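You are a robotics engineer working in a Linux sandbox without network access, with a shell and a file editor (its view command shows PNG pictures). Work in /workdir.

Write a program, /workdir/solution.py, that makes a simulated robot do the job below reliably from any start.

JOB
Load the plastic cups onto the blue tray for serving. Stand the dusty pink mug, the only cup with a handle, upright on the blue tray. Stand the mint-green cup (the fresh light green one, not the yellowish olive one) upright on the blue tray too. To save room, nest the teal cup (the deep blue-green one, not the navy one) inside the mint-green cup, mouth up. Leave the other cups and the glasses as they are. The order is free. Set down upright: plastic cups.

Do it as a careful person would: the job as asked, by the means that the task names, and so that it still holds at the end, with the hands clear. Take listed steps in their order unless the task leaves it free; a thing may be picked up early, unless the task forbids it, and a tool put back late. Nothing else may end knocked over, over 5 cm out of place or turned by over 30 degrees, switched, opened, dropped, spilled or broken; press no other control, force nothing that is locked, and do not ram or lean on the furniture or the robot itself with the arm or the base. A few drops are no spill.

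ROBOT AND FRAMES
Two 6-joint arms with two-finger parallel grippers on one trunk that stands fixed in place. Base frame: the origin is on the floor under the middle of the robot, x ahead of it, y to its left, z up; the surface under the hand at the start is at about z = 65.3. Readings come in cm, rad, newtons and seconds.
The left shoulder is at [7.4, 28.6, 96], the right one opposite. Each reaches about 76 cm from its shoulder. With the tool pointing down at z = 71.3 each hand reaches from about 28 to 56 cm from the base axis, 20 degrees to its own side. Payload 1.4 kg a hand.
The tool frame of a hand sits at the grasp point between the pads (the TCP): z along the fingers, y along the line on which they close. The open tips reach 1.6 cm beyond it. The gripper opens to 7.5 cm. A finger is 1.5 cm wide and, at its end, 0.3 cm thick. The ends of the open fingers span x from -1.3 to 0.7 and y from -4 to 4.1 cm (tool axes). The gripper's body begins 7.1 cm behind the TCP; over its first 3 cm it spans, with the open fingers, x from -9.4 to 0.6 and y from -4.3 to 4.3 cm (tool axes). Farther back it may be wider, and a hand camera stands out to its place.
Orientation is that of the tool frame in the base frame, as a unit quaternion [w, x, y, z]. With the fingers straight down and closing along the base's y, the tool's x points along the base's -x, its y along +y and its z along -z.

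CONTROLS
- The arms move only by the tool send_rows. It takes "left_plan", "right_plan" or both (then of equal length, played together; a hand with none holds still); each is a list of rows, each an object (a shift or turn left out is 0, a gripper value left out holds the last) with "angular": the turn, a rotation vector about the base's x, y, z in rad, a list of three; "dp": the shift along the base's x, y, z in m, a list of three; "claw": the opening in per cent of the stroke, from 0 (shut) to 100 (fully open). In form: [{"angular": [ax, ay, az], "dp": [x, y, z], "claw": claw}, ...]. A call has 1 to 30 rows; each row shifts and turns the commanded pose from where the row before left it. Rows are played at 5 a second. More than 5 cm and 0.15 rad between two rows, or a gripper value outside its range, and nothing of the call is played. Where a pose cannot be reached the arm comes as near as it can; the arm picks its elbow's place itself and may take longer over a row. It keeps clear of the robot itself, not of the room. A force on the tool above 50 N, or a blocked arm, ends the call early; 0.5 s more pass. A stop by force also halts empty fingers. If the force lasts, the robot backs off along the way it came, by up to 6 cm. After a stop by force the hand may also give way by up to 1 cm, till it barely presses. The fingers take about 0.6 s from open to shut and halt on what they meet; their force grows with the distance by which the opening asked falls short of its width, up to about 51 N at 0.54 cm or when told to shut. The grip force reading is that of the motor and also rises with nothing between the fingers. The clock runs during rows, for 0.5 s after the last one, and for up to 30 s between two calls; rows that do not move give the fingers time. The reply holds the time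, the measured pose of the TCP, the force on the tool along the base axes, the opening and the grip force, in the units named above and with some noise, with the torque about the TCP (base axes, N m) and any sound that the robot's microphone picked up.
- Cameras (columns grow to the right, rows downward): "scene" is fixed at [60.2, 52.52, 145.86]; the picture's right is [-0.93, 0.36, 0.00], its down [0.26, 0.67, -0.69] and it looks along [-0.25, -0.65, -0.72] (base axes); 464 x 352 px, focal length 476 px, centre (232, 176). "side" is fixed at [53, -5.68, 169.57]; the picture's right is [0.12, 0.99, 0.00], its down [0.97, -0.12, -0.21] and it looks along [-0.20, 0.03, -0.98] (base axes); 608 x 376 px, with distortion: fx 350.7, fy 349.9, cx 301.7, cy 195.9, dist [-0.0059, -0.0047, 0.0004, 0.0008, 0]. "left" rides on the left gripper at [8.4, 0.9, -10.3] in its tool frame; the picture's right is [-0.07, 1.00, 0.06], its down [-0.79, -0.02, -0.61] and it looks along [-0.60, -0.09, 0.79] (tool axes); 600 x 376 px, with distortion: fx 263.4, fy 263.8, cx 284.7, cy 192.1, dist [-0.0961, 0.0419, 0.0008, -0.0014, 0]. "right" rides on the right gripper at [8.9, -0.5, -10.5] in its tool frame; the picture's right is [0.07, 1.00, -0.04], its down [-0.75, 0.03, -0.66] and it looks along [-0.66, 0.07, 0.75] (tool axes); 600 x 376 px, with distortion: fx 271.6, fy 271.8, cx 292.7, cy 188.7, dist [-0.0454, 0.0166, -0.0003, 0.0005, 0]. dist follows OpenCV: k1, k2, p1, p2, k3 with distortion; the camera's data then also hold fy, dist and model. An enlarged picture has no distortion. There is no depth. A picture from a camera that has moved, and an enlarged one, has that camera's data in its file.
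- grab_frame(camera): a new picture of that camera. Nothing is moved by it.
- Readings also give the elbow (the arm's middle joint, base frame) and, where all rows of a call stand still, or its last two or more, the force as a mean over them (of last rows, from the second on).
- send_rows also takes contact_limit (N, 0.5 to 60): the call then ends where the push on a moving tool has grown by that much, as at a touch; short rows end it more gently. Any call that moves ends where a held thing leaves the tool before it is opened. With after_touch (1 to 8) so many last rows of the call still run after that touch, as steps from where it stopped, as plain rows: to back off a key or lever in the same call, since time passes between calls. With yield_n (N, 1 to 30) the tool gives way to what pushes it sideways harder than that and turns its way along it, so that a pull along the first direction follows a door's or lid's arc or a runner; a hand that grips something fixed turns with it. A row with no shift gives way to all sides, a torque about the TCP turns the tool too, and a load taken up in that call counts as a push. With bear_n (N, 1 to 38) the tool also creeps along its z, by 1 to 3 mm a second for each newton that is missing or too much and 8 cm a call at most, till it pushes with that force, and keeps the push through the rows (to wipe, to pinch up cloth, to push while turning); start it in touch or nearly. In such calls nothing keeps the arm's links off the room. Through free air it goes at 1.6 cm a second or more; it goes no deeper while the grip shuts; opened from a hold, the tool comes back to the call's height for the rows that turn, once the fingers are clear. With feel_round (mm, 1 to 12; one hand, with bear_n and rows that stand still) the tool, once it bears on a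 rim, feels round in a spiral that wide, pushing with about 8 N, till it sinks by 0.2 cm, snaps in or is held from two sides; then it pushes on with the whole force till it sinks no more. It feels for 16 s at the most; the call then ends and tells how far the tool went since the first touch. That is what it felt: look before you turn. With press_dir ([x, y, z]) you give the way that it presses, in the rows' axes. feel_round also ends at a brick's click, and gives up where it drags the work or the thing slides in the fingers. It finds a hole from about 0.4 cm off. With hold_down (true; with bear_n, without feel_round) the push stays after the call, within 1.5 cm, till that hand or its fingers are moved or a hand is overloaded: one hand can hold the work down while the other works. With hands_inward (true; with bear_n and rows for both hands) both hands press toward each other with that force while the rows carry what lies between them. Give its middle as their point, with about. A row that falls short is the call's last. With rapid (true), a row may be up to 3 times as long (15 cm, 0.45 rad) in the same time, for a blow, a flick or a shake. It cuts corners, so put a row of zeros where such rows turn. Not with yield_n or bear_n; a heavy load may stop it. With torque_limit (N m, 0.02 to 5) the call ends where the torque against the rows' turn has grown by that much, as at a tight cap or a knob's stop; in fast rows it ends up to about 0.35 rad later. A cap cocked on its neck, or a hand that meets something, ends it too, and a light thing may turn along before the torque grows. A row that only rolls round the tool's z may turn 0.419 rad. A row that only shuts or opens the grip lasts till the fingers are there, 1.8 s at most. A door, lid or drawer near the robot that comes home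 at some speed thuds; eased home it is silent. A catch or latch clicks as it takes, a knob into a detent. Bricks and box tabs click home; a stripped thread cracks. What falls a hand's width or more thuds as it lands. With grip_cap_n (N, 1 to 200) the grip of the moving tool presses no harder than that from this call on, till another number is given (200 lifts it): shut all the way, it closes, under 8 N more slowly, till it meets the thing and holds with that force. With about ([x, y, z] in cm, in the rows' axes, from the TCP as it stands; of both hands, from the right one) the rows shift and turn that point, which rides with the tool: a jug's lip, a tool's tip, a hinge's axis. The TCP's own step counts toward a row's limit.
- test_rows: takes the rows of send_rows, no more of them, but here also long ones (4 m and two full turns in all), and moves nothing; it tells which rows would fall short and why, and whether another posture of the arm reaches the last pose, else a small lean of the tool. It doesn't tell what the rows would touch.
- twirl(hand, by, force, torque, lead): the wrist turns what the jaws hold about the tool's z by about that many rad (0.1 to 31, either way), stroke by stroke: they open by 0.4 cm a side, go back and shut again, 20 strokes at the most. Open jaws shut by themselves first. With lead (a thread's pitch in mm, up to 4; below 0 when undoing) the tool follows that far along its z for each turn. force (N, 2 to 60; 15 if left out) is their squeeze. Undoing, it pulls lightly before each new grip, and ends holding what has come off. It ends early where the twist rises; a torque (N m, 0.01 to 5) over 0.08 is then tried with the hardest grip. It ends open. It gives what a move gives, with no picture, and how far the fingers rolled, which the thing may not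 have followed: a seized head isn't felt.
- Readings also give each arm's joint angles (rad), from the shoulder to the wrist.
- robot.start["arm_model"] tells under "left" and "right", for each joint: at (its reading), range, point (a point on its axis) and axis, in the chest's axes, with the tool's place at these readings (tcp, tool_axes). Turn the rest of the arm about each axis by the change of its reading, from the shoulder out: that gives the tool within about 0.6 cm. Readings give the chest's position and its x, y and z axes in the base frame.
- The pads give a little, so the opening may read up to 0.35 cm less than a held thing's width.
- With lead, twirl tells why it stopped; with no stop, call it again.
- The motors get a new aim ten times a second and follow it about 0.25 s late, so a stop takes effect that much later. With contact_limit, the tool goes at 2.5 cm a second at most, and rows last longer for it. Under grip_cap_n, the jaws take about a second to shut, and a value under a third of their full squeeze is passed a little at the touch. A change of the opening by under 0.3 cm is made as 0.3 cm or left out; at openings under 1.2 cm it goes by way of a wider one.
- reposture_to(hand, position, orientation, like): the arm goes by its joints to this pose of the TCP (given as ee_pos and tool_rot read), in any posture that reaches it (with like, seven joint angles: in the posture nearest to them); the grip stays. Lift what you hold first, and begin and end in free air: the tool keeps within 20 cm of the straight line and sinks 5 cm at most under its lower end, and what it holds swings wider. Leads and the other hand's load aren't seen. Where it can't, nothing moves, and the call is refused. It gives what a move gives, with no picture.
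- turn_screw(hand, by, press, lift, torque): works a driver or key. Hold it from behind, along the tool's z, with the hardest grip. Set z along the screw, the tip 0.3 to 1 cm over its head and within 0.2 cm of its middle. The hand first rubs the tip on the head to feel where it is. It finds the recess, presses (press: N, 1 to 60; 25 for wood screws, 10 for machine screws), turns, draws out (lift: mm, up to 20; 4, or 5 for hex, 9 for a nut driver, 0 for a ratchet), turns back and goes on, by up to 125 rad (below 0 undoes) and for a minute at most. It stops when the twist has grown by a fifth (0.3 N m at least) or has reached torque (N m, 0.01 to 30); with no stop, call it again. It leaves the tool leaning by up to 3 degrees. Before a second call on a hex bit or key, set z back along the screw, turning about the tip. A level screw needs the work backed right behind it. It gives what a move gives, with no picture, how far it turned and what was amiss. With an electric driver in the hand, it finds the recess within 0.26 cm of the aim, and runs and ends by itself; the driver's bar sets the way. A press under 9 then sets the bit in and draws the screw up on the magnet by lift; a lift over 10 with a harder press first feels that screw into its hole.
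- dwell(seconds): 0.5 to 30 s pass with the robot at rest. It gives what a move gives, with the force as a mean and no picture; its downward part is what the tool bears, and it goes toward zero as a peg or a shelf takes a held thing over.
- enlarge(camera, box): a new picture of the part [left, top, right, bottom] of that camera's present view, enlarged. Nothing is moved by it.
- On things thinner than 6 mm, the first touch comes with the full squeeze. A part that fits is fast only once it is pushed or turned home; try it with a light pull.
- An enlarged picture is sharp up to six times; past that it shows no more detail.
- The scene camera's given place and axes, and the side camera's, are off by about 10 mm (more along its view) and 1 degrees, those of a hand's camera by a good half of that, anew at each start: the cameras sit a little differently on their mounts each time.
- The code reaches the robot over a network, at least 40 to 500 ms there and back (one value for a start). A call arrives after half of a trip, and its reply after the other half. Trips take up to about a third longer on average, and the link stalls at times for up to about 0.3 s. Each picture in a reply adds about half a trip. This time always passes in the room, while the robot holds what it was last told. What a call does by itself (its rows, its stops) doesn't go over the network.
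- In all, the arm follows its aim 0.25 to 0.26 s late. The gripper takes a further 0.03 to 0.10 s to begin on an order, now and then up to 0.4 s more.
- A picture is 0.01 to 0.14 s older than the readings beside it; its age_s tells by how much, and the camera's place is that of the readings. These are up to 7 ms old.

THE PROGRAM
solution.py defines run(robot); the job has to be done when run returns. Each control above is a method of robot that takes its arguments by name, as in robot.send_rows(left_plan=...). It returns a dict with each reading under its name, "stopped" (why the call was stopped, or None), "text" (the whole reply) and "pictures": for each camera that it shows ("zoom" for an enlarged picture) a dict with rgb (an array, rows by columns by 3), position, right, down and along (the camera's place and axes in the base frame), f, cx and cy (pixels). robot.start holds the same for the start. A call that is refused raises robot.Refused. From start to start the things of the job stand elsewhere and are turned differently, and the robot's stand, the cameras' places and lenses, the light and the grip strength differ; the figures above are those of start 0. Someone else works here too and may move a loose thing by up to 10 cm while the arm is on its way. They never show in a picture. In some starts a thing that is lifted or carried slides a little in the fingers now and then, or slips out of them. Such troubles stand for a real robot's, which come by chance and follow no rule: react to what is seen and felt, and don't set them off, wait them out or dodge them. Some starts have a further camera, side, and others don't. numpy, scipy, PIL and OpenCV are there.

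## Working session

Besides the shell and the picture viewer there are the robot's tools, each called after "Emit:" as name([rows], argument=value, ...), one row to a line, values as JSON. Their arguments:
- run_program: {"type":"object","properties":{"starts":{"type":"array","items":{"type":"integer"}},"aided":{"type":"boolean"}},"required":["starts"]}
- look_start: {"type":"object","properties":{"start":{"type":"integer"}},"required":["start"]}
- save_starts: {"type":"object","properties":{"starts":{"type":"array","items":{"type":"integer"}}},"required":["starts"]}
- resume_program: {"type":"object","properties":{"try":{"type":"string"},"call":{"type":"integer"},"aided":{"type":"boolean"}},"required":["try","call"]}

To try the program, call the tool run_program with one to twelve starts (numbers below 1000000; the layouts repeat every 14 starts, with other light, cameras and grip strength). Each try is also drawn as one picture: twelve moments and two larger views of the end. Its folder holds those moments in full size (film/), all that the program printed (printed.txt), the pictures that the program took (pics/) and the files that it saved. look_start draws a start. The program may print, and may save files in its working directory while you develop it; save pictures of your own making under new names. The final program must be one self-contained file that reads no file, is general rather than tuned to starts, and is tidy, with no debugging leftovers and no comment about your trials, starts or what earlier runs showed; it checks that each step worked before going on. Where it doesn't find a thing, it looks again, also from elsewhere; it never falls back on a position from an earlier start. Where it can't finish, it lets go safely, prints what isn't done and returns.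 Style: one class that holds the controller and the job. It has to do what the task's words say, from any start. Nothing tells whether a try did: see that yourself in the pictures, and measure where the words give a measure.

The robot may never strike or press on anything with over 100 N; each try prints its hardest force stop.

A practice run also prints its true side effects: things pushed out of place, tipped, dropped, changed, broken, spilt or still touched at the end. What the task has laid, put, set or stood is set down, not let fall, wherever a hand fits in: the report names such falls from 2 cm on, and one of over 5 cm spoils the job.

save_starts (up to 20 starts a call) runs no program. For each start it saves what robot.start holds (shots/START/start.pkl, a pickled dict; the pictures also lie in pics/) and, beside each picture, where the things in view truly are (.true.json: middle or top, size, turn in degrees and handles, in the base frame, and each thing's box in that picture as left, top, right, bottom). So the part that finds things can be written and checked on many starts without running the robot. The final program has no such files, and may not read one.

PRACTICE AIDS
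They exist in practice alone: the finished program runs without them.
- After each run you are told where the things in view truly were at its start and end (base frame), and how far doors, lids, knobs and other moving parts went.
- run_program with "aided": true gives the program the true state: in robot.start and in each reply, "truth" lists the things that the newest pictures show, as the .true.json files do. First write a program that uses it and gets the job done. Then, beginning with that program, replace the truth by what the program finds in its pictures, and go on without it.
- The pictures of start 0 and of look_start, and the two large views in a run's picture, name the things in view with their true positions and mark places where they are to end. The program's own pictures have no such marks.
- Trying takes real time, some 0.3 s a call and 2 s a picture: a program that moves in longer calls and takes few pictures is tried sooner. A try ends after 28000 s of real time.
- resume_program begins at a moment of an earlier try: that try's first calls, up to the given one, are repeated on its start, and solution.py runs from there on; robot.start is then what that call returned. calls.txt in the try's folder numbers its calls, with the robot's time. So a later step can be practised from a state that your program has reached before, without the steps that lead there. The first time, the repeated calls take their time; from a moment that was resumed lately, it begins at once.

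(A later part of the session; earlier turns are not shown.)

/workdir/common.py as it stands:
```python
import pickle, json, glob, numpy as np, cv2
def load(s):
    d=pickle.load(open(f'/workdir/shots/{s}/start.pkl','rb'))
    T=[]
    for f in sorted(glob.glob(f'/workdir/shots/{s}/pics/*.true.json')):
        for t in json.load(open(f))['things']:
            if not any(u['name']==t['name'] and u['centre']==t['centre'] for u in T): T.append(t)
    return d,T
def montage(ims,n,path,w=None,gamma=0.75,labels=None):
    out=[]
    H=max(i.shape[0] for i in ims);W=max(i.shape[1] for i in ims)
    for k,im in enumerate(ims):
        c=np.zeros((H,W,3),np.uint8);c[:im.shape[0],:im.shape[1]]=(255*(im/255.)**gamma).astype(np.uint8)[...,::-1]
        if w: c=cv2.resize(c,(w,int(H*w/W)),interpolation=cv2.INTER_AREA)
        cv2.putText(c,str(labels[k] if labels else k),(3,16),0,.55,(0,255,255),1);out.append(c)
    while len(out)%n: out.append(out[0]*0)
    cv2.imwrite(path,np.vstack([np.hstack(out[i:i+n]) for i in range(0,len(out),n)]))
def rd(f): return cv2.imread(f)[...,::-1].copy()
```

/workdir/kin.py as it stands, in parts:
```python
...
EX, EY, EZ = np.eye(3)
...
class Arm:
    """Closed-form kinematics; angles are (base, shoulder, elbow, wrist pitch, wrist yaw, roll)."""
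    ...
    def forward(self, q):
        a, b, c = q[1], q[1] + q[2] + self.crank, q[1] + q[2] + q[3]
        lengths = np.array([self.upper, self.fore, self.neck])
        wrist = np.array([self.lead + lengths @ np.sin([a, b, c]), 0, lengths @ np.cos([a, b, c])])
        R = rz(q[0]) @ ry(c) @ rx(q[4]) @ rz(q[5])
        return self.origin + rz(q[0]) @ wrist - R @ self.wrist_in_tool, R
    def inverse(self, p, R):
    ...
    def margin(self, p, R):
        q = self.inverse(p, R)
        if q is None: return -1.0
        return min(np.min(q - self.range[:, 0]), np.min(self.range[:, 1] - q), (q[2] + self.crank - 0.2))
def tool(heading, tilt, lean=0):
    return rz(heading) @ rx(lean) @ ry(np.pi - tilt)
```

```bash
cd /workdir; cat > probe_base.py <<'E'
import pickle
class Ctl:
    def __init__(self, robot):
        self.robot=robot; self.state=robot.start; self.log=[]; self.truth=list(robot.start.get('truth',[]))
        self.arms={h:Arm(robot.start['arm_model'][h],np.array(robot.start['chest position'])) for h in ('left','right')}
    def pose(self,h):
        return np.array(self.state[h+'_ee_pos']),Rot.from_quat(np.roll(self.state[h+'_tool_rot'],-1)).as_matrix()
    def play(self,h,poses,**kw):
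        p,R=self.pose(h);rows=[]
        for p1,R1 in poses:
            rows.append({'dp':((p1-p)/100).tolist(),'angular':Rot.from_matrix(R1@R.T).as_rotvec().tolist()});p,R=p1,R1
        for i in range(0,len(rows),30):
            self.state=self.robot.send_rows(**{h+'_plan':rows[i:i+30]},**kw)
            if self.state['stopped']: print('STOP',self.state['stopped']);return False
        return True
    def line(self,h,p1,R1,step=2.0,**kw):
        p,R=self.pose(h);w=Rot.from_matrix(R1@R.T).as_rotvec()
        n=int(max(np.linalg.norm(p1-p)/step,np.linalg.norm(w)/0.1))+1
        return self.play(h,[(p+(p1-p)*t,Rot.from_rotvec(w*t).as_matrix()@R) for t in np.arange(1,n+1)/n],**kw)
    def swing(self,h,p1,R1):
        a=self.arms[h];p,R=self.pose(h);p1=np.array(p1,float)
        assert a.margin(p1,R1)>0,(h,p1,a.inverse(p1,R1))
        q0,q1=a.inverse(p,R),a.inverse(p1,R1)
        n=int(max(np.linalg.norm(p1-p)/2.5,np.abs(q1-q0).max()/0.06))+1
        return self.play(h,[a.forward(q0+(q1-q0)*t) for t in np.arange(1,n+1)/n])
    def claw(self,h,c,**kw):
        self.state=self.robot.send_rows(**{h+'_plan':[{'claw':c},{}]},**kw)
    def shot(self,tag,cam,box=None):
        r=self.robot.grab_frame(camera=cam) if box is None else self.robot.enlarge(camera=cam,box=[int(b) for b in box])
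        pic=r['pictures'][cam if box is None else 'zoom']
        self.log.append(dict(tag=tag,cam=cam,pic=pic,truth=r.get('truth'),state={k:v for k,v in self.state.items() if k.startswith(('left_','right_'))}))
        for t in r.get('truth',[]):
            if not any(u['name']==t['name'] and u['centre']==t['centre'] for u in self.truth): self.truth.append(t)
        return pic
    def zoom(self,tag,cam,P,half):
        c=self.robot.start['pictures'][cam];d=np.array(P)-c['position'];z=d@c['along']
        u,v,s=c['cx']+c['f']*(d@c['right'])/z,c['cy']+c['f']*(d@c['down'])/z,c['f']*half/z
        H,W=c['rgb'].shape[:2]
        return self.shot(tag,cam,[max(u-s,0),max(v-s,0),min(u+s,W),min(v+s,H)])
    def save(self): pickle.dump(dict(log=self.log,truth=self.truth),open('log.pkl','wb'))
E
cat kin.py probe_base.py > solution.py; cat >> solution.py <<'E'
def run(robot):
    c=Ctl(robot);D=np.radians
    for h,s in (('left',1),('right',-1)):
        p,R=c.pose(h);c.line(h,np.array([p[0],p[1],max(p[2],99)]),R)
        c.swing(h,[19,45*s,104],tool(D(50*s),D(20)))
    for cam in ('scene','side'):
        if cam not in robot.start['pictures']: continue
        c.shot('full',cam)
        c.zoom('area',cam,[48,-5,73],32)
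    for cam in ('scene','side'):
        if cam not in robot.start['pictures']: continue
        for i in (0,2,3):
            c.zoom('t%d'%i,cam,c.truth[i]['centre'],11)
    for h,s,views in (('right',-1,[((25,-18,102),60,8),((30,-12,103),20,8),((42,-25,102),70,5),((48,-12,98),20,10),((45,-5,112),30,30)]),('left',1,[((25,18,102),-70,8),((32,14,103),-30,8),((45,20,101),-70,5),((45,8,112),-30,30)])):
        for P,hd,t in views:
            c.swing(h,P,tool(D(hd),D(t)));c.claw(h,100);c.shot('view',h)
        c.claw(h,0);c.shot('shut',h);c.claw(h,100)
        c.swing(h,[19,45*s,104],tool(D(50*s),D(20)))
    c.save()
E
python3 -c "
from common import *
from kin import *
d,T=load(0);D=np.radians
for h,s,views in (('right',-1,[((25,-18,102),60,8),((30,-12,103),20,8),((42,-25,102),70,5),((48,-12,98),20,10),((45,-5,112),30,30),((19,-45,104),-50,20)]),('left',1,[((25,18,102),-70,8),((32,14,103),-30,8),((45,20,101),-70,5),((45,8,112),-30,30)])):
  a=Arm(d['arm_model'][h],np.array(d['chest position']))
  for P,hd,t in views: print(h,P,round(a.margin(np.array(P),tool(D(hd),D(t))),2))
"
```

```text
right (25, -18, 102) 0.16
right (30, -12, 103) 0.13
right (42, -25, 102) -0.0
right (48, -12, 98) -0.03
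right (45, -5, 112) -1.0
right (19, -45, 104) 0.24
left (25, 18, 102) 0.15
left (32, 14, 103) 0.13
left (45, 20, 101) -0.07
left (45, 8, 112) -1.0
```

```bash
cd /workdir; sed -i 's/((42,-25,102),70,5)/((40,-25,100),70,8)/; s/((48,-12,98),20,10)/((48,-12,98),20,18)/; s/((45,-5,112),30,30)/((40,-8,110),30,30)/; s/((45,20,101),-70,5)/((42,20,99),-70,8)/; s/((45,8,112),-30,30)/((40,10,110),-30,30)/' solution.py; python3 -c "
from common import *
from kin import *
d,T=load(0);D=np.radians
for h,s,views in (('right',-1,[((40,-25,100),70,8),((48,-12,98),20,18),((40,-8,110),30,30)]),('left',1,[((42,20,99),-70,8),((40,10,110),-30,30)])):
  a=Arm(d['arm_model'][h],np.array(d['chest position']))
  for P,hd,t in views: print(h,P,round(a.margin(np.array(P),tool(D(hd),D(t))),2))
"
```

```text
right (40, -25, 100) 0.15
right (48, -12, 98) 0.32
right (40, -8, 110) 0.24
left (42, 20, 99) 0.15
left (40, 10, 110) 0.26
```

Emit:
run_program(starts=[0,2,6,7,10], aided=true)

```text
start 0: the program ran to its end; ended at 79 s after 49 calls; force stops 0; side effects: none; picture: runs/003_start0/film.png
truly, at the start (base frame, cm): mug middle [55.1, -18.7, 69.9], turned 94.0 degrees; tray middle [59.0, 2.5, 66.2], turned 84.0 degrees; mint plastic cup middle [28.6, -8.9, 69.7], turned -122.0 degrees; plastic cup middle [41.4, -10.2, 69.7], turned 132.0 degrees; plastic cup middle [38.9, -18.6, 69.7], turned -76.0 degrees; navy plastic cup middle [46.0, -23.5, 69.7], turned -116.0 degrees; pale grey plastic cup middle [48.2, -15.0, 69.7], turned 84.0 degrees; faceted glass middle [36.7, -2.2, 70.7], turned 43.0 degrees; slim glass middle [35.2, 5.4, 71.5], turned -17.0 degrees; floral glass middle [38.8, 12.6, 71.0], turned 24.0 degrees; plain highball glass middle [34.4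, 20.3, 71.4], turned -26.0 degrees; olive plastic cup middle [55.4, -32.6, 69.7], turned -38.0 degrees; dark grey plastic cup middle [65.0, -21.0, 69.7], turned 87.0 degrees; short glass middle [38.5, 26.4, 69.3], turned 99.0 degrees; short glass middle [38.1, 33.9, 69.3], turned 115.0 degrees
truly, at the end (base frame, cm): mug middle [55.1, -18.7, 69.9], turned 94.0 degrees; tray middle [59.0, 2.5, 66.2], turned 84.0 degrees; mint plastic cup middle [28.6, -8.9, 69.7], turned -122.0 degrees; plastic cup middle [41.4, -10.2, 69.7], turned 132.0 degrees; short glass middle [40.9, 44.2, 69.3], turned 102.0 degrees; short glass middle [38.1, 33.9, 69.3], turned 115.0 degrees; short glass middle [40.4, 54.5, 69.3], turned 99.0 degrees; plain highball glass middle [34.4, 20.3, 71.4], turned -26.0 degrees

start 2: the program ran to its end; ended at 76 s after 49 calls; force stops 0; side effects: none; picture: runs/003_start2/film.png
truly, at the start (base frame, cm): mug middle [73.4, -6.7, 77.7], turned -179.0 degrees; tray middle [62.3, 15.2, 73.4], turned 89.0 degrees; mint plastic cup middle [46.1, -1.1, 77.5], turned -107.0 degrees; plastic cup middle [29.6, -6.9, 77.5], turned 25.0 degrees; slim glass middle [38.5, 15.4, 79.3], turned -17.0 degrees; floral glass middle [38.0, 23.9, 78.7], turned 33.0 degrees; plain highball glass middle [32.0, 31.6, 79.1], turned -17.0 degrees; faceted glass middle [37.8, 5.4, 78.3], turned 36.0 degrees; short glass middle [33.7, 39.5, 76.8], turned 94.0 degrees; plastic cup middle [43.5, -10.4, 77.5], turned -67.0 degrees; short glass middle [33.3, 48.1, 76.8], turned 154.0 degrees
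truly, at the end (base frame, cm): mug middle [73.4, -6.7, 77.7], turned -179.0 degrees; tray middle [62.3, 15.2, 73.4], turned 89.0 degrees; mint plastic cup middle [46.1, -1.1, 77.5], turned -107.0 degrees; plastic cup middle [29.6, -6.9, 77.5], turned 25.0 degrees; short glass middle [33.3, 48.1, 76.8], turned 154.0 degrees; plain highball glass middle [32.0, 31.6, 79.1], turned -17.0 degrees; short glass middle [33.7, 39.5, 76.8], turned 94.0 degrees; short glass middle [32.6, 59.5, 76.8], turned 161.0 degrees; floral glass middle [38.0, 23.9, 78.7], turned 33.0 degrees; short glass middle [32.7, 70.2, 76.8], turned 108.0 degrees; dimpled glass middle [45.0, 63.1, 76.4], turned 108.0 degrees

start 6: the program ran to its end; ended at 83 s after 49 calls; force stops 0; side effects: none; picture: runs/003_start6/film.png
truly, at the start (base frame, cm): mug middle [63.7, -0.9, 80.6], turned 19.0 degrees; tray middle [59.0, 17.7, 76.0], turned 93.0 degrees; mint plastic cup middle [41.3, -0.5, 79.9], turned -101.0 degrees; plastic cup middle [20.1, 0.0, 79.9], turned 175.0 degrees; floral glass middle [33.3, 25.0, 81.5], turned 34.0 degrees; navy plastic cup middle [46.5, -18.3, 79.9], turned -96.0 degrees; slim glass middle [33.9, 16.4, 82.1], turned -16.0 degrees; plain highball glass middle [24.2, 33.2, 82.0], turned -21.0 degrees; short glass middle [28.3, 40.8, 79.5], turned 116.0 degrees; olive plastic cup middle [55.0, -23.6, 79.9], turned -19.0 degrees; plastic cup middle [39.6, -9.9, 79.9], turned -66.0 degrees; short glass middle [32.4, 50.3, 79.5], turned 104.0 degrees; faceted glass middle [33.9, 8.3, 81.1], turned 73.0 degrees; tray middle [55.6, 45.9, 76.0], turned 94.0 degrees; dark grey plastic cup middle [58.8, -14.0, 79.9], turned 68.0 degrees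; pale grey plastic cup middle [49.6, -7.1, 79.9], turned 123.0 degrees
truly, at the end (base frame, cm): mug middle [63.7, -0.9, 80.6], turned 19.0 degrees; tray middle [59.0, 17.7, 76.0], turned 93.0 degrees; mint plastic cup middle [41.3, -0.5, 79.9], turned -101.0 degrees; plastic cup middle [20.1, 0.0, 79.9], turned 175.0 degrees; plain highball glass middle [24.2, 33.2, 82.0], turned -21.0 degrees; short glass middle [28.3, 40.8, 79.5], turned 116.0 degrees; short glass middle [32.4, 50.3, 79.5], turned 104.0 degrees; short glass middle [23.8, 61.8, 79.5], turned 137.0 degrees; floral glass middle [33.3, 25.0, 81.5], turned 34.0 degrees; dimpled glass middle [37.4, 64.7, 79.1], turned 93.0 degrees; short glass middle [26.8, 72.2, 79.5], turned 109.0 degrees; slim glass middle [33.9, 16.4, 82.1], turned -16.0 degrees; dimpled glass middle [36.4, 74.5, 79.1], turned 109.0 degrees; dimpled glass middle [48.2, 65.3, 79.1], turned 21.0 degrees; navy plastic cup middle [46.5, -18.3, 79.9], turned -96.0 degrees

start 7: the program ran to its end; ended at 88 s after 49 calls; force stops 0; side effects: none; picture: runs/003_start7/film.png
truly, at the start (base frame, cm): mug middle [22.9, -0.2, 71.5], turned 98.0 degrees; tray middle [55.9, 8.4, 67.7], turned 88.0 degrees; mint plastic cup middle [37.6, -5.1, 71.3], turned -97.0 degrees; plastic cup middle [51.8, -14.4, 71.3], turned -17.0 degrees; floral glass middle [34.2, 18.6, 72.8], turned 27.0 degrees; plastic cup middle [35.7, -13.5, 71.3], turned -73.0 degrees; slim glass middle [33.8, 10.8, 73.3], turned -23.0 degrees; navy plastic cup middle [41.3, -21.2, 71.3], turned -145.0 degrees; plain highball glass middle [26.9, 26.1, 73.2], turned -63.0 degrees; pale grey plastic cup middle [45.2, -9.3, 71.3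], turned 87.0 degrees; faceted glass middle [33.6, 4.0, 72.4], turned 52.0 degrees; olive plastic cup middle [49.3, -27.1, 71.3], turned -105.0 degrees; short glass middle [27.8, 36.0, 70.9], turned 79.0 degrees; short glass middle [36.1, 41.2, 70.9], turned 87.0 degrees; dark grey plastic cup middle [62.8, -18.5, 71.3], turned 98.0 degrees; tray middle [56.8, 34.8, 67.7], turned 87.0 degrees
truly, at the end (base frame, cm): mug middle [22.9, -0.2, 71.5], turned 98.0 degrees; tray middle [55.9, 8.4, 67.7], turned 88.0 degrees; mint plastic cup middle [37.6, -5.1, 71.3], turned -97.0 degrees; plastic cup middle [51.8, -14.4, 71.3], turned -17.0 degrees; short glass middle [27.8, 36.0, 70.9], turned 79.0 degrees; short glass middle [32.5, 50.9, 70.9], turned 103.0 degrees; plain highball glass middle [26.9, 26.1, 73.2], turned -63.0 degrees; short glass middle [36.1, 41.2, 70.9], turned 87.0 degrees; short glass middle [33.8, 61.9, 70.9], turned 102.0 degrees; dimpled glass middle [44.5, 54.1, 70.6], turned 102.0 degrees; floral glass middle [34.2, 18.6, 72.8], turned 27.0 degrees

start 10: the program ran to its end; ended at 76 s after 49 calls; force stops 0; side effects: none; picture: runs/003_start10/film.png
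truly, at the start (base frame, cm): mug middle [69.9, -7.7, 73.6], turned -9.0 degrees; tray middle [64.4, 10.6, 69.4], turned 91.0 degrees; mint plastic cup middle [40.6, -6.9, 73.3], turned -109.0 degrees; plastic cup middle [49.0, -4.4, 73.3], turned -115.0 degrees; plastic cup middle [46.4, -13.7, 73.3], turned -68.0 degrees; faceted glass middle [40.4, 2.9, 74.1], turned 67.0 degrees; plain highball glass middle [33.0, 20.7, 74.9], turned -35.0 degrees; slim glass middle [42.5, 10.5, 75.0], turned -18.0 degrees; navy plastic cup middle [54.4, -17.7, 73.3], turned -108.0 degrees; floral glass middle [42.3, 18.4, 74.5], turned 32.0 degrees; pale grey plastic cup middle [57.5, -8.4, 73.3], turned 91.0 degrees; short glass middle [39.3, 30.1, 72.6], turned 86.0 degrees; olive plastic cup middle [62.3, -26.0, 73.3], turned -69.0 degrees
truly, at the end (base frame, cm): mug middle [69.9, -7.7, 73.6], turned -9.0 degrees; tray middle [64.4, 10.6, 69.4], turned 91.0 degrees; mint plastic cup middle [40.6, -6.9, 73.3], turned -109.0 degrees; plastic cup middle [49.0, -4.4, 73.3], turned -115.0 degrees; short glass middle [37.1, 51.9, 72.6], turned 139.0 degrees; short glass middle [42.6, 42.2, 72.6], turned 147.0 degrees; short glass middle [39.3, 30.1, 72.6], turned 86.0 degrees; short glass middle [38.5, 61.7, 72.6], turned 107.0 degrees; plain highball glass middle [33.0, 20.7, 74.9], turned -35.0 degrees
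```

```bash
cd /workdir; python3 -c "
from common import *
L=pickle.load(open('runs/003_start2/log.pkl','rb'))
l=L['log']
montage([e['pic']['rgb'] for e in l[:20]],4,'v/a.png',w=480,labels=[e['cam']+e['tag'] for e in l])"
```

```text
(no output)
```

View /workdir/v/a.png

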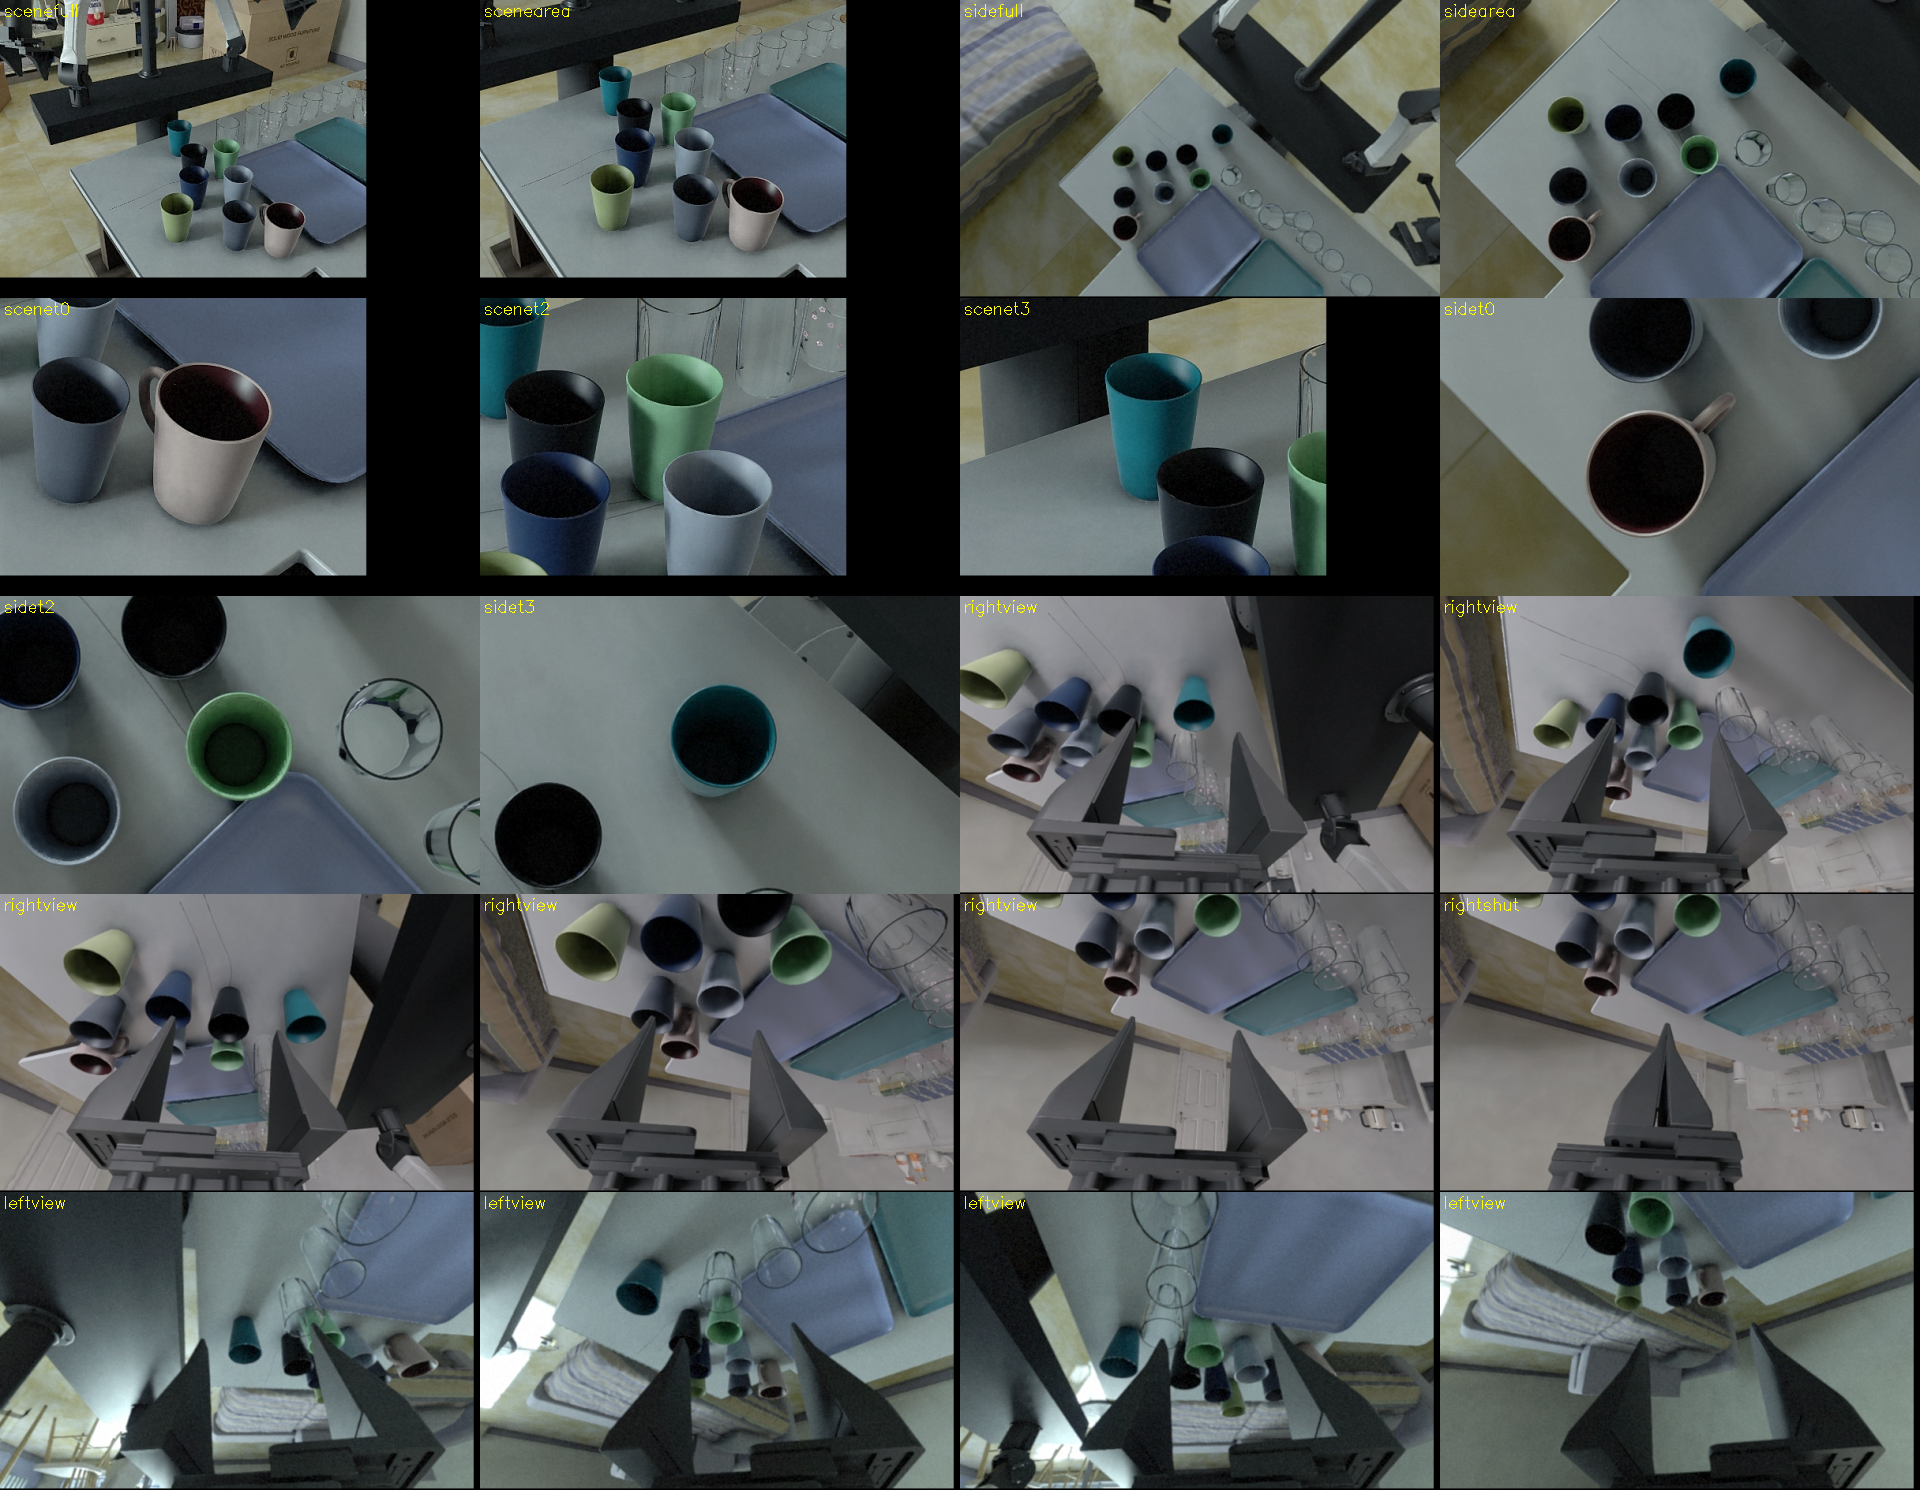

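```bash
cd /workdir; cat > vis0.py <<'E'
from common import *
from kin import *
from scipy.optimize import least_squares
np.set_printoptions(precision=2,suppress=True,linewidth=170)
def sample(img,uv):
    uv=np.asarray(uv,np.float32);sh=uv.shape[:-1];f=uv.reshape(-1,2);n=len(f)
    f=np.vstack([f,np.zeros((-n%512,2),np.float32)]).reshape(-1,512,2)
    o=cv2.remap(img,f,None,cv2.INTER_LINEAR,borderMode=cv2.BORDER_CONSTANT)
    return o.reshape((-1,)+img.shape[2:])[:n].reshape(sh+img.shape[2:])
class View:
    def __init__(s,pic):
        s.rgb=pic['rgb'];s.f=pic['f'];s.c=np.array([pic['cx'],pic['cy']])-.5
        if 'dist' in pic:
            K=np.array([[s.f,0,s.c[0]],[0,pic['fy'],s.c[1]],[0,0,1]]);K2=K.copy();K2[1,1]=s.f
            s.rgb=cv2.undistort(s.rgb,K,np.array(pic['dist']),None,K2)
        s.pos=np.array(pic['position'],float);s.R=np.array([pic['right'],pic['down'],pic['along']],float).T
        F=np.log(cv2.GaussianBlur(s.rgb.astype(np.float32),(0,0),1.0)+25)
        s.gx=cv2.Sobel(F,-1,1,0)/8;s.gy=cv2.Sobel(F,-1,0,1)/8
    def project(s,P,pos=None,R=None):
        d=(P-(s.pos if pos is None else pos))@(s.R if R is None else R)
        return s.c+s.f*d[...,:2]/np.maximum(d[...,2:],1)
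    def edge(s,uv,n):
        gx,gy=sample(s.gx,uv),sample(s.gy,uv)
        a=np.linalg.norm(gx*n[...,:1]+gy*n[...,1:],axis=-1);b=np.linalg.norm(gx*n[...,1:]-gy*n[...,:1],axis=-1)
        return np.maximum(a-1.5*b,0)
    def normals(s,P,T):
        t=s.project(P+.01*T)-s.project(P);t/=np.linalg.norm(t,axis=-1,keepdims=True)+1e-12
        return t[...,::-1]*[1,-1]
def circle(C,r,n=48):
    a=np.arange(n)*2*np.pi/n;u=np.c_[np.cos(a),np.sin(a),0*a]
    return C+r*u,np.cross(EZ,u)
E
cat > cal.py <<'E'
from vis0 import *
import sys
ims=[]
for run in sys.argv[1:]:
  L=pickle.load(open(f'runs/{run}/log.pkl','rb'));print(run)
  cups=[t for t in L['truth'] if 'cup' in t['name'] or t['name']=='mug']
  PT=[circle(np.array(t['centre'][:2]+[t['foot_top_z'][1]]),t['size'][0]/2-.07 if 'cup' in t['name'] else t['size'][1]/2-.15) for t in cups]
  P=np.vstack([p for p,t in PT]);T=np.vstack([t for p,t in PT])
  for e in L['log']:
    if e['tag'] not in('view','area'): continue
    v=View(e['pic']);p0,R0=v.pos.copy(),v.R.copy();h=e['cam']
    piv=np.array(e['state'][h+'_ee_pos']) if e['tag']=='view' else p0
    def pose(x): Q=Rot.from_rotvec(np.radians(x[:3])).as_matrix();return piv+Q@(p0-piv)+x[3:],Q@R0
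    rng=np.random.default_rng(0);n=v.normals(P,T)
    def sc(x):
        E=v.edge(v.project(P[::2],*pose(x))[:,None]+np.array([-1.5,1.5])[:,None]*n[::2,None],n[::2,None]).max(1);return (E/(E+.02)).mean()
    sg=np.array([2.5]*3+[.7]*3) if e['tag']=='view' else np.array([.8]*3+[.8]*3)
    X=rng.normal(size=(2500,6))*sg;S=np.array([sc(x) for x in X])
    for k in (.3,.15,.08):
        i=np.argsort(-S)[:20];X=np.repeat(X[i],30,0);X[1:]+=rng.normal(size=(599,6))*sg*k;S=np.array([sc(x) for x in X])
    x=X[S.argmax()]
    for w in (4,3,2,2,2):
        uv=v.project(P,*pose(x));o=np.arange(-w,w+.1,.25);E=v.edge(uv[:,None]+o[:,None]*n[:,None],n[:,None])
        j=E.argmax(1);ok=(E.max(1)>.015)&(j>0)&(j<len(o)-1);tg=uv+o[j,None]*n
        r=least_squares(lambda x:np.r_[((v.project(P,*pose(x))-tg)*n).sum(1)[ok],x/sg*.5],x,loss='soft_l1',f_scale=.7);x=r.x
    if e['tag']=='view':
        Rt=Rot.from_quat(np.roll(e['state'][h+'_tool_rot'],-1)).as_matrix()
        print(h[0],piv.round(0),'world',x,'tool',Rt.T@x[:3],Rt.T@x[3:],ok.sum(),round(np.median(abs(r.fun)),2))
    else: print(h,x,ok.sum(),round(np.median(abs(r.fun)),2))
    im=v.rgb.copy()
    for u in v.project(P,*pose(x)): cv2.circle(im,tuple(np.round(u).astype(int)),0,(255,255,0))
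    ims.append(im)
montage(ims[:9],3,'v/a.png')
E
python3 cal.py 003_start0 003_start7 003_start10 003_start2
```

```text
003_start0
scene [-2.69  1.56  0.74  2.19  3.41 -3.83] 310 0.74
side [-2.42  2.04  0.06  4.68  5.47 -1.15] 329 0.55
r [ 25. -18. 102.] world [ 0.11 -2.34 -0.79 -0.29 -0.24  0.88] tool [ 2.06 -1.27  0.5 ] [ 0.22  0.13 -0.92] 298 0.74
r [ 30. -12. 103.] world [-0.17 -2.05 -1.07 -0.55  0.45  0.55] tool [ 1.02 -1.87  0.93] [ 0.29  0.61 -0.59] 302 0.75
r [ 40. -25. 100.] world [-0.9  -2.09 -0.35  0.1  -0.41  1.14] tool [2.3  0.13 0.02] [ 0.19 -0.25 -1.17] 305 0.74
r [ 48. -12.  98.] world [-3.18 -3.58 -7.81 -0.75  3.43  0.4 ] tool [ 6.42 -2.3   6.12] [-0.59  3.48 -0.2 ] 70 0.3
r [ 41.  -8. 109.] world [-2.84  7.06  1.67  0.05  0.18  0.14] tool [-1.72  7.54 -0.93] [-0.19  0.14 -0.06] 18 0.48
l [ 25.  18. 102.] world [ 0.34  0.83 -1.54  1.18  2.6   0.69] tool [0.87 0.6  1.43] [ 1.91  2.01 -0.97] 243 0.52
l [ 32.  14. 103.] world [-0.44 -0.01 -1.17 -0.22  1.27 -0.36] tool [ 0.55 -0.22  1.1 ] [0.88 0.98 0.22] 259 0.51
l [42. 20. 99.] world [ 1.05  1.26 -2.41  1.78  1.7   0.22] tool [1.12 1.41 2.29] [ 0.94  2.26 -0.32] 294 0.53
l [ 40.  10. 109.] world [-0.38  0.05 -0.63 -0.01  1.28 -0.91] tool [ 0.61 -0.15  0.37] [1.02 1.1  0.46] 273 0.75
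003_start7
scene [-0.51  0.64 -0.47  1.22  1.01 -0.02] 329 0.69
side [-1.46  1.73 -0.53  3.18  3.19  0.8 ] 282 0.67
r [ 25. -18. 102.] world [-1.49 -2.69  2.55 -0.11  1.67 -0.34] tool [ 2.68 -0.1  -2.96] [-1.31  0.95  0.53] 254 0.5
r [ 30. -12. 103.] world [-1.91 -2.62  2.7   0.61  1.32 -0.45] tool [ 2.32 -1.74 -3.07] [-0.96  1.01  0.6 ] 235 0.54
r [ 40. -25. 100.] world [-1.91 -1.65  3.12 -0.37  1.83 -0.08] tool [ 1.76  1.18 -3.4 ] [-1.57  0.98  0.29] 283 0.5
r [ 48. -12.  98.] world [-3.32 -4.24  3.56 -0.45  1.27 -0.52] tool [ 3.23 -2.81 -4.84] [0.15 1.35 0.5 ] 40 0.31
r [ 40.  -8. 110.] world [-2.8   7.03 -1.55 -0.35 -0.13 -0.1 ] tool [-0.15  7.49  1.89] [ 0.37  0.06 -0.1 ] 8 0.28
l [ 25.  18. 102.] world [ 2.92 -2.35 -0.02  0.91  2.66  2.53] tool [-3.19  1.9   0.47] [ 1.79  1.78 -2.81] 236 0.71
l [ 32.  14. 103.] world [ 0.82 -0.74  1.12  0.68  1.52 -0.13] tool [-1.23 -0.22 -0.96] [0.22 1.65 0.09] 271 0.69
l [42. 20. 99.] world [ 1.19 -0.2   0.07  1.78  1.25  0.52] tool [-0.61  1.04  0.02] [ 0.47  2.11 -0.57] 247 0.66
l [ 40.  10. 109.] world [ 0.13  0.11  2.68  0.33  1.51 -0.26] tool [-1.34  0.15 -2.32] [ 0.54  1.47 -0.  ] 214 0.55
003_start10
scene [ 0.85 -0.31 -0.04 -1.71  0.13 -1.55] 315 0.51
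side [ 1.06  4.01 -0.88  8.36 -2.34  4.26] 259 0.53
r [ 25. -18. 102.] world [ 0.97  0.95  0.67 -0.78  0.9  -0.46] tool [-1.39 -0.35 -0.48] [-0.31  1.13  0.51] 236 0.6
r [ 30. -12. 103.] world [ 1.85  0.49  0.58 -0.45  0.43 -0.72] tool [-1.96 -0.2  -0.29] [0.37 0.55 0.68] 283 0.52
r [ 40. -25. 100.] world [ 2.    0.5   0.87 -0.67  0.87 -0.21] tool [-1.27 -1.7  -0.7 ] [-0.55  0.93  0.28] 303 0.51
r [ 48. -12.  98.] world [1.71 1.48 1.35 0.26 0.25 0.05] tool [-2.44  0.79 -0.6 ] [-0.33  0.15  0.05] 185 0.52
r [ 40.  -8. 110.] world [ 3.2  -1.08 -3.58  0.1   1.69 -1.12] tool [-0.18 -2.53  4.22] [-0.25  1.42  1.43] 75 0.41
l [ 25.  18. 102.] world [ 1.51 -1.83  0.28 -0.78  1.35  1.01] tool [-2.25  0.78  0.06] [ 1.37 -0.26 -1.23] 157 0.72
l [ 32.  14. 103.] world [ 2.35  0.21 -0.92  0.01  1.23  2.29] tool [-1.76  1.39  1.18] [ 0.29  1.05 -2.36] 251 0.76
l [42. 20. 99.] world [ 0.36  0.86 -1.04  1.37  1.47  0.59] tool [0.81 0.63 0.94] [ 0.81  1.8  -0.69] 281 0.74
l [ 40.  10. 109.] world [ 3.94 -0.82  0.38 -1.37  0.36  3.54] tool [-3.54  1.28  1.48] [-0.5  -0.43 -3.76] 184 0.5
003_start2
scene [ 0.79 -0.94  0.41 -0.2  -1.29  0.51] 336 0.5
side [-5.11  0.34  0.16  0.1   9.51 -0.35] 263 0.67
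r [ 25. -18. 102.] world [-1.29  1.88 -0.68 -0.43 -1.86 -0.06] tool [-0.85  2.07  0.79] [ 1.81 -0.58 -0.18] 279 0.5
r [ 30. -12. 103.] world [-1.89  3.07 -0.41 -0.62 -1.34  0.54] tool [0.73 3.53 0.36] [ 0.97 -1.03 -0.7 ] 279 0.54
r [ 40. -25. 100.] world [-0.5   2.29 -0.57 -0.55 -1.34  0.15] tool [-1.88  1.28  0.8 ] [ 1.42  0.04 -0.33] 306 0.74
r [ 48. -12.  98.] world [-1.01  2.45 -0.56 -1.18 -1.2  -0.24] tool [0.27 2.65 0.51] [ 1.52 -0.71 -0.26] 233 0.63
r [ 40.  -8. 109.] world [-0.47  4.88  1.51 -0.   -2.66  0.25] tool [-2.49  4.48 -0.32] [ 1.03 -2.31 -0.87] 160 0.5
l [ 25.  18. 102.] world [-4.31 -0.92 -1.39  1.08  1.61 -0.05] tool [ 0.84 -4.35  1.3 ] [ 1.12  1.57 -0.12] 190 0.76
l [ 32.  14. 103.] world [-4.03 -1.74  0.23 -0.56  0.68 -0.08] tool [ 2.49 -3.58 -0.55] [ 0.84  0.3  -0.04] 262 0.62
l [42. 20. 99.] world [-2.7  -1.36 -1.17  1.41  0.79 -0.24] tool [-0.16 -3.01  1.18] [0.27 1.6  0.22] 263 0.75
l [ 40.  10. 109.] world [-3.06 -0.86 -0.07 -0.35  0.9   0.93] tool [ 1.96 -2.29 -1.01] [ 0.2   0.6  -1.18] 251 0.56
```

```bash
cd /workdir; python3 -c "
import cv2
im=cv2.imread('v/a.png');cv2.imwrite('v/b.png',im[:760])"
```

```text
(no output)
```

View /workdir/v/b.png

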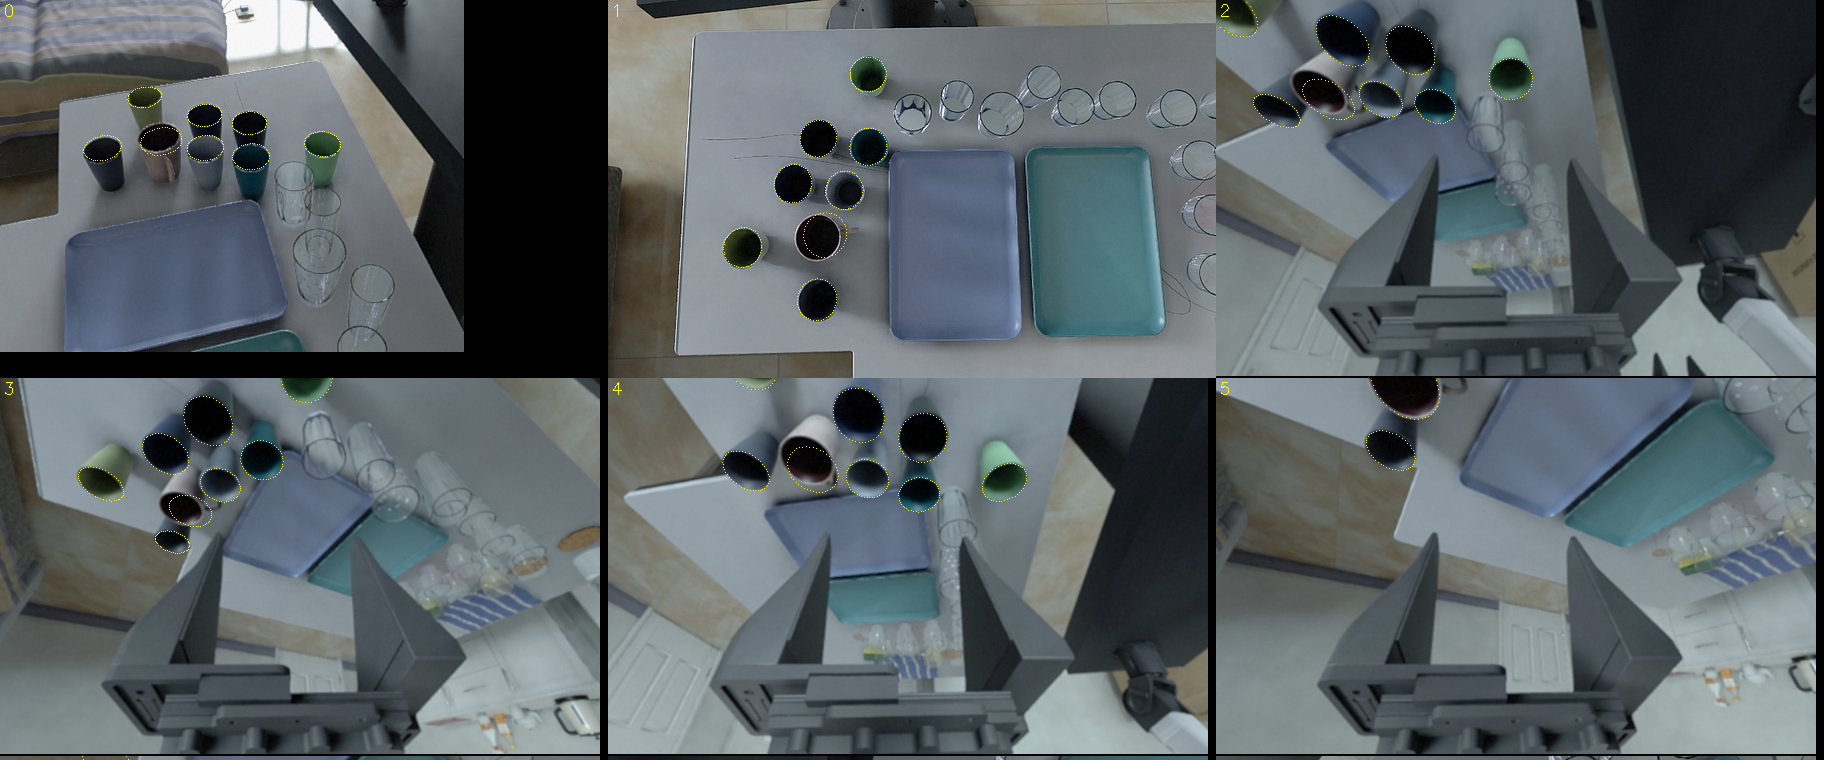

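```bash
cd /workdir; cat >> common.py <<'E'
def rim(t):
    c=np.array(t['centre'][:2]+[t['foot_top_z'][1]])
    if t['name']=='mug':
        a=np.radians(t['yaw']);c[:2]-=(t['size'][0]-t['size'][1]*1.025)/2*np.array([np.cos(a),np.sin(a)])
    return c,t['size'][1]/2
E
sed -i "s/PT=\[circle.*/PT=[circle(rim(t)[0],rim(t)[1]-(.05 if 'cup' in t['name'] else .2)) for t in cups]/; s/x\/sg\*.5/x\/sg*1.5/" cal.py; python3 cal.py 003_start0 003_start7 003_start6 003_start2
```

```text
003_start0
scene [-2.04  0.63  0.85  0.86  2.45 -2.88] 367 0.52
side [ 0.08 -0.18  0.13  0.89  1.23 -0.41] 378 0.5
r [ 25. -18. 102.] world [-0.25 -2.3  -0.88 -0.17  0.04  0.73] tool [ 2.22 -0.94  0.57] [-0.05  0.17 -0.73] 335 0.5
r [ 30. -12. 103.] world [-0.47 -2.1  -1.05 -0.48  0.6   0.32] tool [ 1.3  -1.81  0.86] [ 0.19  0.73 -0.34] 320 0.5
r [ 40. -25. 100.] world [-1.36 -2.   -0.45  0.16 -0.13  1.12] tool [2.39 0.6  0.11] [-0.09 -0.2  -1.11] 338 0.5
r [ 48. -12.  98.] world [-0.8  -0.39 -1.41  0.09  0.28  1.21] tool [ 1.27 -0.1   1.07] [-0.54  0.24 -1.09] 74 0.47
r [ 41.  -8. 109.] world [-0.56  5.86 -0.72  0.04 -0.16 -0.08] tool [-1.72  5.37  1.84] [ 0.08 -0.16  0.05] 19 0.57
l [ 25.  18. 102.] world [ 0.55 -0.39 -1.    0.4   1.65 -0.04] tool [-0.41  0.38  1.07] [ 1.4   0.96 -0.16] 256 0.42
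l [ 32.  14. 103.] world [ 0.11 -0.59 -0.9  -0.56  0.83 -0.25] tool [-0.26 -0.45  0.95] [0.94 0.43 0.11] 289 0.52
l [42. 20. 99.] world [ 1.25  0.43 -1.78  0.95  1.35  0.16] tool [0.19 1.31 1.78] [ 0.91  1.36 -0.27] 318 0.52
l [ 40.  10. 109.] world [ 0.22 -0.25 -0.43 -0.25  0.91 -0.58] tool [-0.06 -0.1   0.53] [0.87 0.66 0.17] 306 0.51
003_start7
scene [-0.35  0.29 -0.4   0.51  0.83  0.15] 365 0.51
side [-1.07  0.74 -0.12  0.66  2.56  0.63] 354 0.66
r [ 25. -18. 102.] world [-1.44 -2.48  2.56  0.05  1.67 -0.32] tool [ 2.47 -0.03 -2.94] [-1.4   0.81  0.53] 303 0.49
r [ 30. -12. 103.] world [-1.97 -2.73  2.72  0.69  1.35 -0.71] tool [ 2.4  -1.82 -3.11] [-1.02  1.01  0.87] 248 0.48
r [ 40. -25. 100.] world [-1.76 -1.82  2.96 -0.43  1.86 -0.29] tool [ 1.9   0.99 -3.26] [-1.55  1.05  0.49] 321 0.27
r [ 48. -12.  98.] world [-1.87 -3.44  4.03  0.12  0.57 -0.48] tool [ 1.52 -2.55 -4.76] [-0.14  0.49  0.56] 40 0.57
r [ 40.  -8. 110.] world [-2.16  7.19 -2.41 -0.1  -0.18 -0.08] tool [-0.26  7.3   2.95] [ 0.19 -0.11 -0.02] 8 0.35
l [ 25.  18. 102.] world [ 1.04 -0.72  1.62  1.21  0.94  0.09] tool [-1.26  0.71 -1.46] [ 0.43  1.47 -0.16] 281 0.45
l [ 32.  14. 103.] world [ 1.11 -0.81  1.83  0.49  0.92 -0.31] tool [-1.62 -0.13 -1.61] [0.1  1.04 0.29] 308 0.5
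l [42. 20. 99.] world [ 1.45 -0.17  1.22  1.14  0.31  0.27] tool [-0.83  1.3  -1.11] [-0.15  1.18 -0.24] 324 0.74
l [ 40.  10. 109.] world [ 0.21 -0.16  2.66  0.37  1.23 -0.58] tool [-1.52 -0.04 -2.21] [0.54 1.25 0.35] 245 0.5
003_start6
scene [ 1.02  0.52  0.32 -0.31 -1.46  2.78] 348 0.49
side [-0.27  0.39  0.03  0.11  0.97  0.48] 363 0.73
r [ 25. -18. 102.] world [-2.04  2.26 -0.55 -0.11 -0.97 -0.28] tool [-0.81  2.91  0.67] [ 0.92 -0.4   0.15] 266 0.5
r [ 30. -12. 103.] world [-1.81  2.76 -0.45  0.02 -0.92 -0.21] tool [0.78 3.22 0.37] [ 0.33 -0.86  0.16] 319 0.5
r [ 40. -25. 100.] world [-0.79  2.57 -0.31 -0.18 -0.26 -0.24] tool [-2.08  1.63  0.58] [0.34 0.08 0.19] 327 0.48
r [ 48. -12.  98.] world [-0.75  3.27 -0.26 -0.1  -0.8  -0.39] tool [-0.32  3.32  0.43] [ 0.48 -0.72  0.25] 260 0.52
r [ 40.  -8. 109.] world [-1.15  2.97  0.11 -0.16 -1.21 -0.6 ] tool [-0.47  3.15  0.14] [ 0.94 -0.97  0.15] 174 0.51
l [ 25.  18. 102.] world [-2.8  -2.35  0.89  0.13 -0.12  0.3 ] tool [-1.37 -3.44 -0.68] [-0.2   0.08 -0.28] 209 0.54
l [ 32.  14. 103.] world [-3.33 -2.94  1.17 -0.27 -0.54 -0.11] tool [ 1.18 -4.24 -1.33] [-0.03 -0.6   0.12] 238 0.52
l [42. 20. 99.] world [-2.28 -2.93  0.91  0.32 -0.3  -0.18] tool [-2.05 -3.15 -0.66] [-0.36  0.19  0.23] 258 0.53
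l [ 40.  10. 109.] world [-3.37 -2.68  0.87 -0.44 -0.13  0.54] tool [ 0.94 -4.02 -1.5 ] [ 0.01 -0.34 -0.63] 263 0.53
003_start2
scene [ 0.71 -0.76  0.5  -0.2  -0.93  0.14] 369 0.47
side [-1.32  0.14 -0.19 -0.09  2.58  0.53] 343 0.74
r [ 25. -18. 102.] world [-1.53  1.85 -0.75 -0.37 -1.66 -0.13] tool [-0.7   2.27  0.84] [ 1.62 -0.53 -0.09] 313 0.49
r [ 30. -12. 103.] world [-1.79  1.89 -0.79 -0.86 -1.16 -0.12] tool [1.11 2.4  0.68] [ 1.22 -0.78 -0.07] 305 0.5
r [ 40. -25. 100.] world [-0.59  2.44 -0.49 -0.43 -1.25  0.13] tool [-2.    1.42  0.74] [ 1.3  -0.04 -0.3 ] 345 0.48
r [ 48. -12.  98.] world [-1.09  2.29 -0.63 -1.07 -1.11 -0.42] tool [0.41 2.52 0.54] [ 1.46 -0.67 -0.04] 293 0.5
r [ 40.  -8. 109.] world [-1.51  2.22 -0.32 -0.91 -1.41 -1.02] tool [0.34 2.68 0.18] [ 1.8  -0.78  0.15] 201 0.51
l [ 25.  18. 102.] world [-2.91 -2.15  0.52 -0.2   0.58  0.2 ] tool [-1.06 -3.48 -0.36] [ 0.57  0.02 -0.29] 219 0.52
l [ 32.  14. 103.] world [-3.7  -1.9   0.26 -0.49  0.4  -0.11] tool [ 2.13 -3.54 -0.53] [0.64 0.09 0.02] 279 0.54
l [42. 20. 99.] world [-2.62 -1.55 -0.7   1.13  0.62 -0.29] tool [-0.42 -3.    0.74] [0.21 1.28 0.28] 278 0.76
l [ 40.  10. 109.] world [-2.99 -1.58  0.07 -0.54  0.62  0.55] tool [ 1.52 -2.88 -0.93] [ 0.41  0.27 -0.86] 284 0.5
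```

```bash
cd /workdir; cat kin.py probe_base.py > solution.py; cat >> solution.py <<'E'
def run(robot):
    c=Ctl(robot);D=np.radians
    for h,s in (('left',1),('right',-1)):
        p,R=c.pose(h);c.line(h,np.array([p[0],p[1],max(p[2],99)]),R)
        c.swing(h,[19,45*s,104],tool(D(50*s),D(20)))
        for w in (100,50,0):
            c.claw(h,w);c.shot('cal%d'%w,h,[0,0,600,376]);c.shot('calz%d'%w,h,[170,100,430,263])
    cam=robot.start['pictures']['side']['position'];a=c.arms['left'];h='left'
    P=np.array([58,10,110.]);d=P-cam;d/=np.linalg.norm(d)
    z=np.array([1,-.3,0]);z-=d*(z@d);z/=np.linalg.norm(z)
    for tag,R in (('x',np.c_[d,np.cross(z,d),z]),('y',np.c_[np.cross(d,z),d,z]),('y',np.c_[np.cross(-d,z),-d,z])):
        c.swing(h,P,R)
        for w in ((0,40,100) if tag=='x' else (40,)):
            c.claw(h,w);c.zoom(tag,'side',P-9*z,13)
        c.claw(h,15);c.zoom(tag,'side',P-3*z,6)
    c.save()
E
```

```text
(no output)
```

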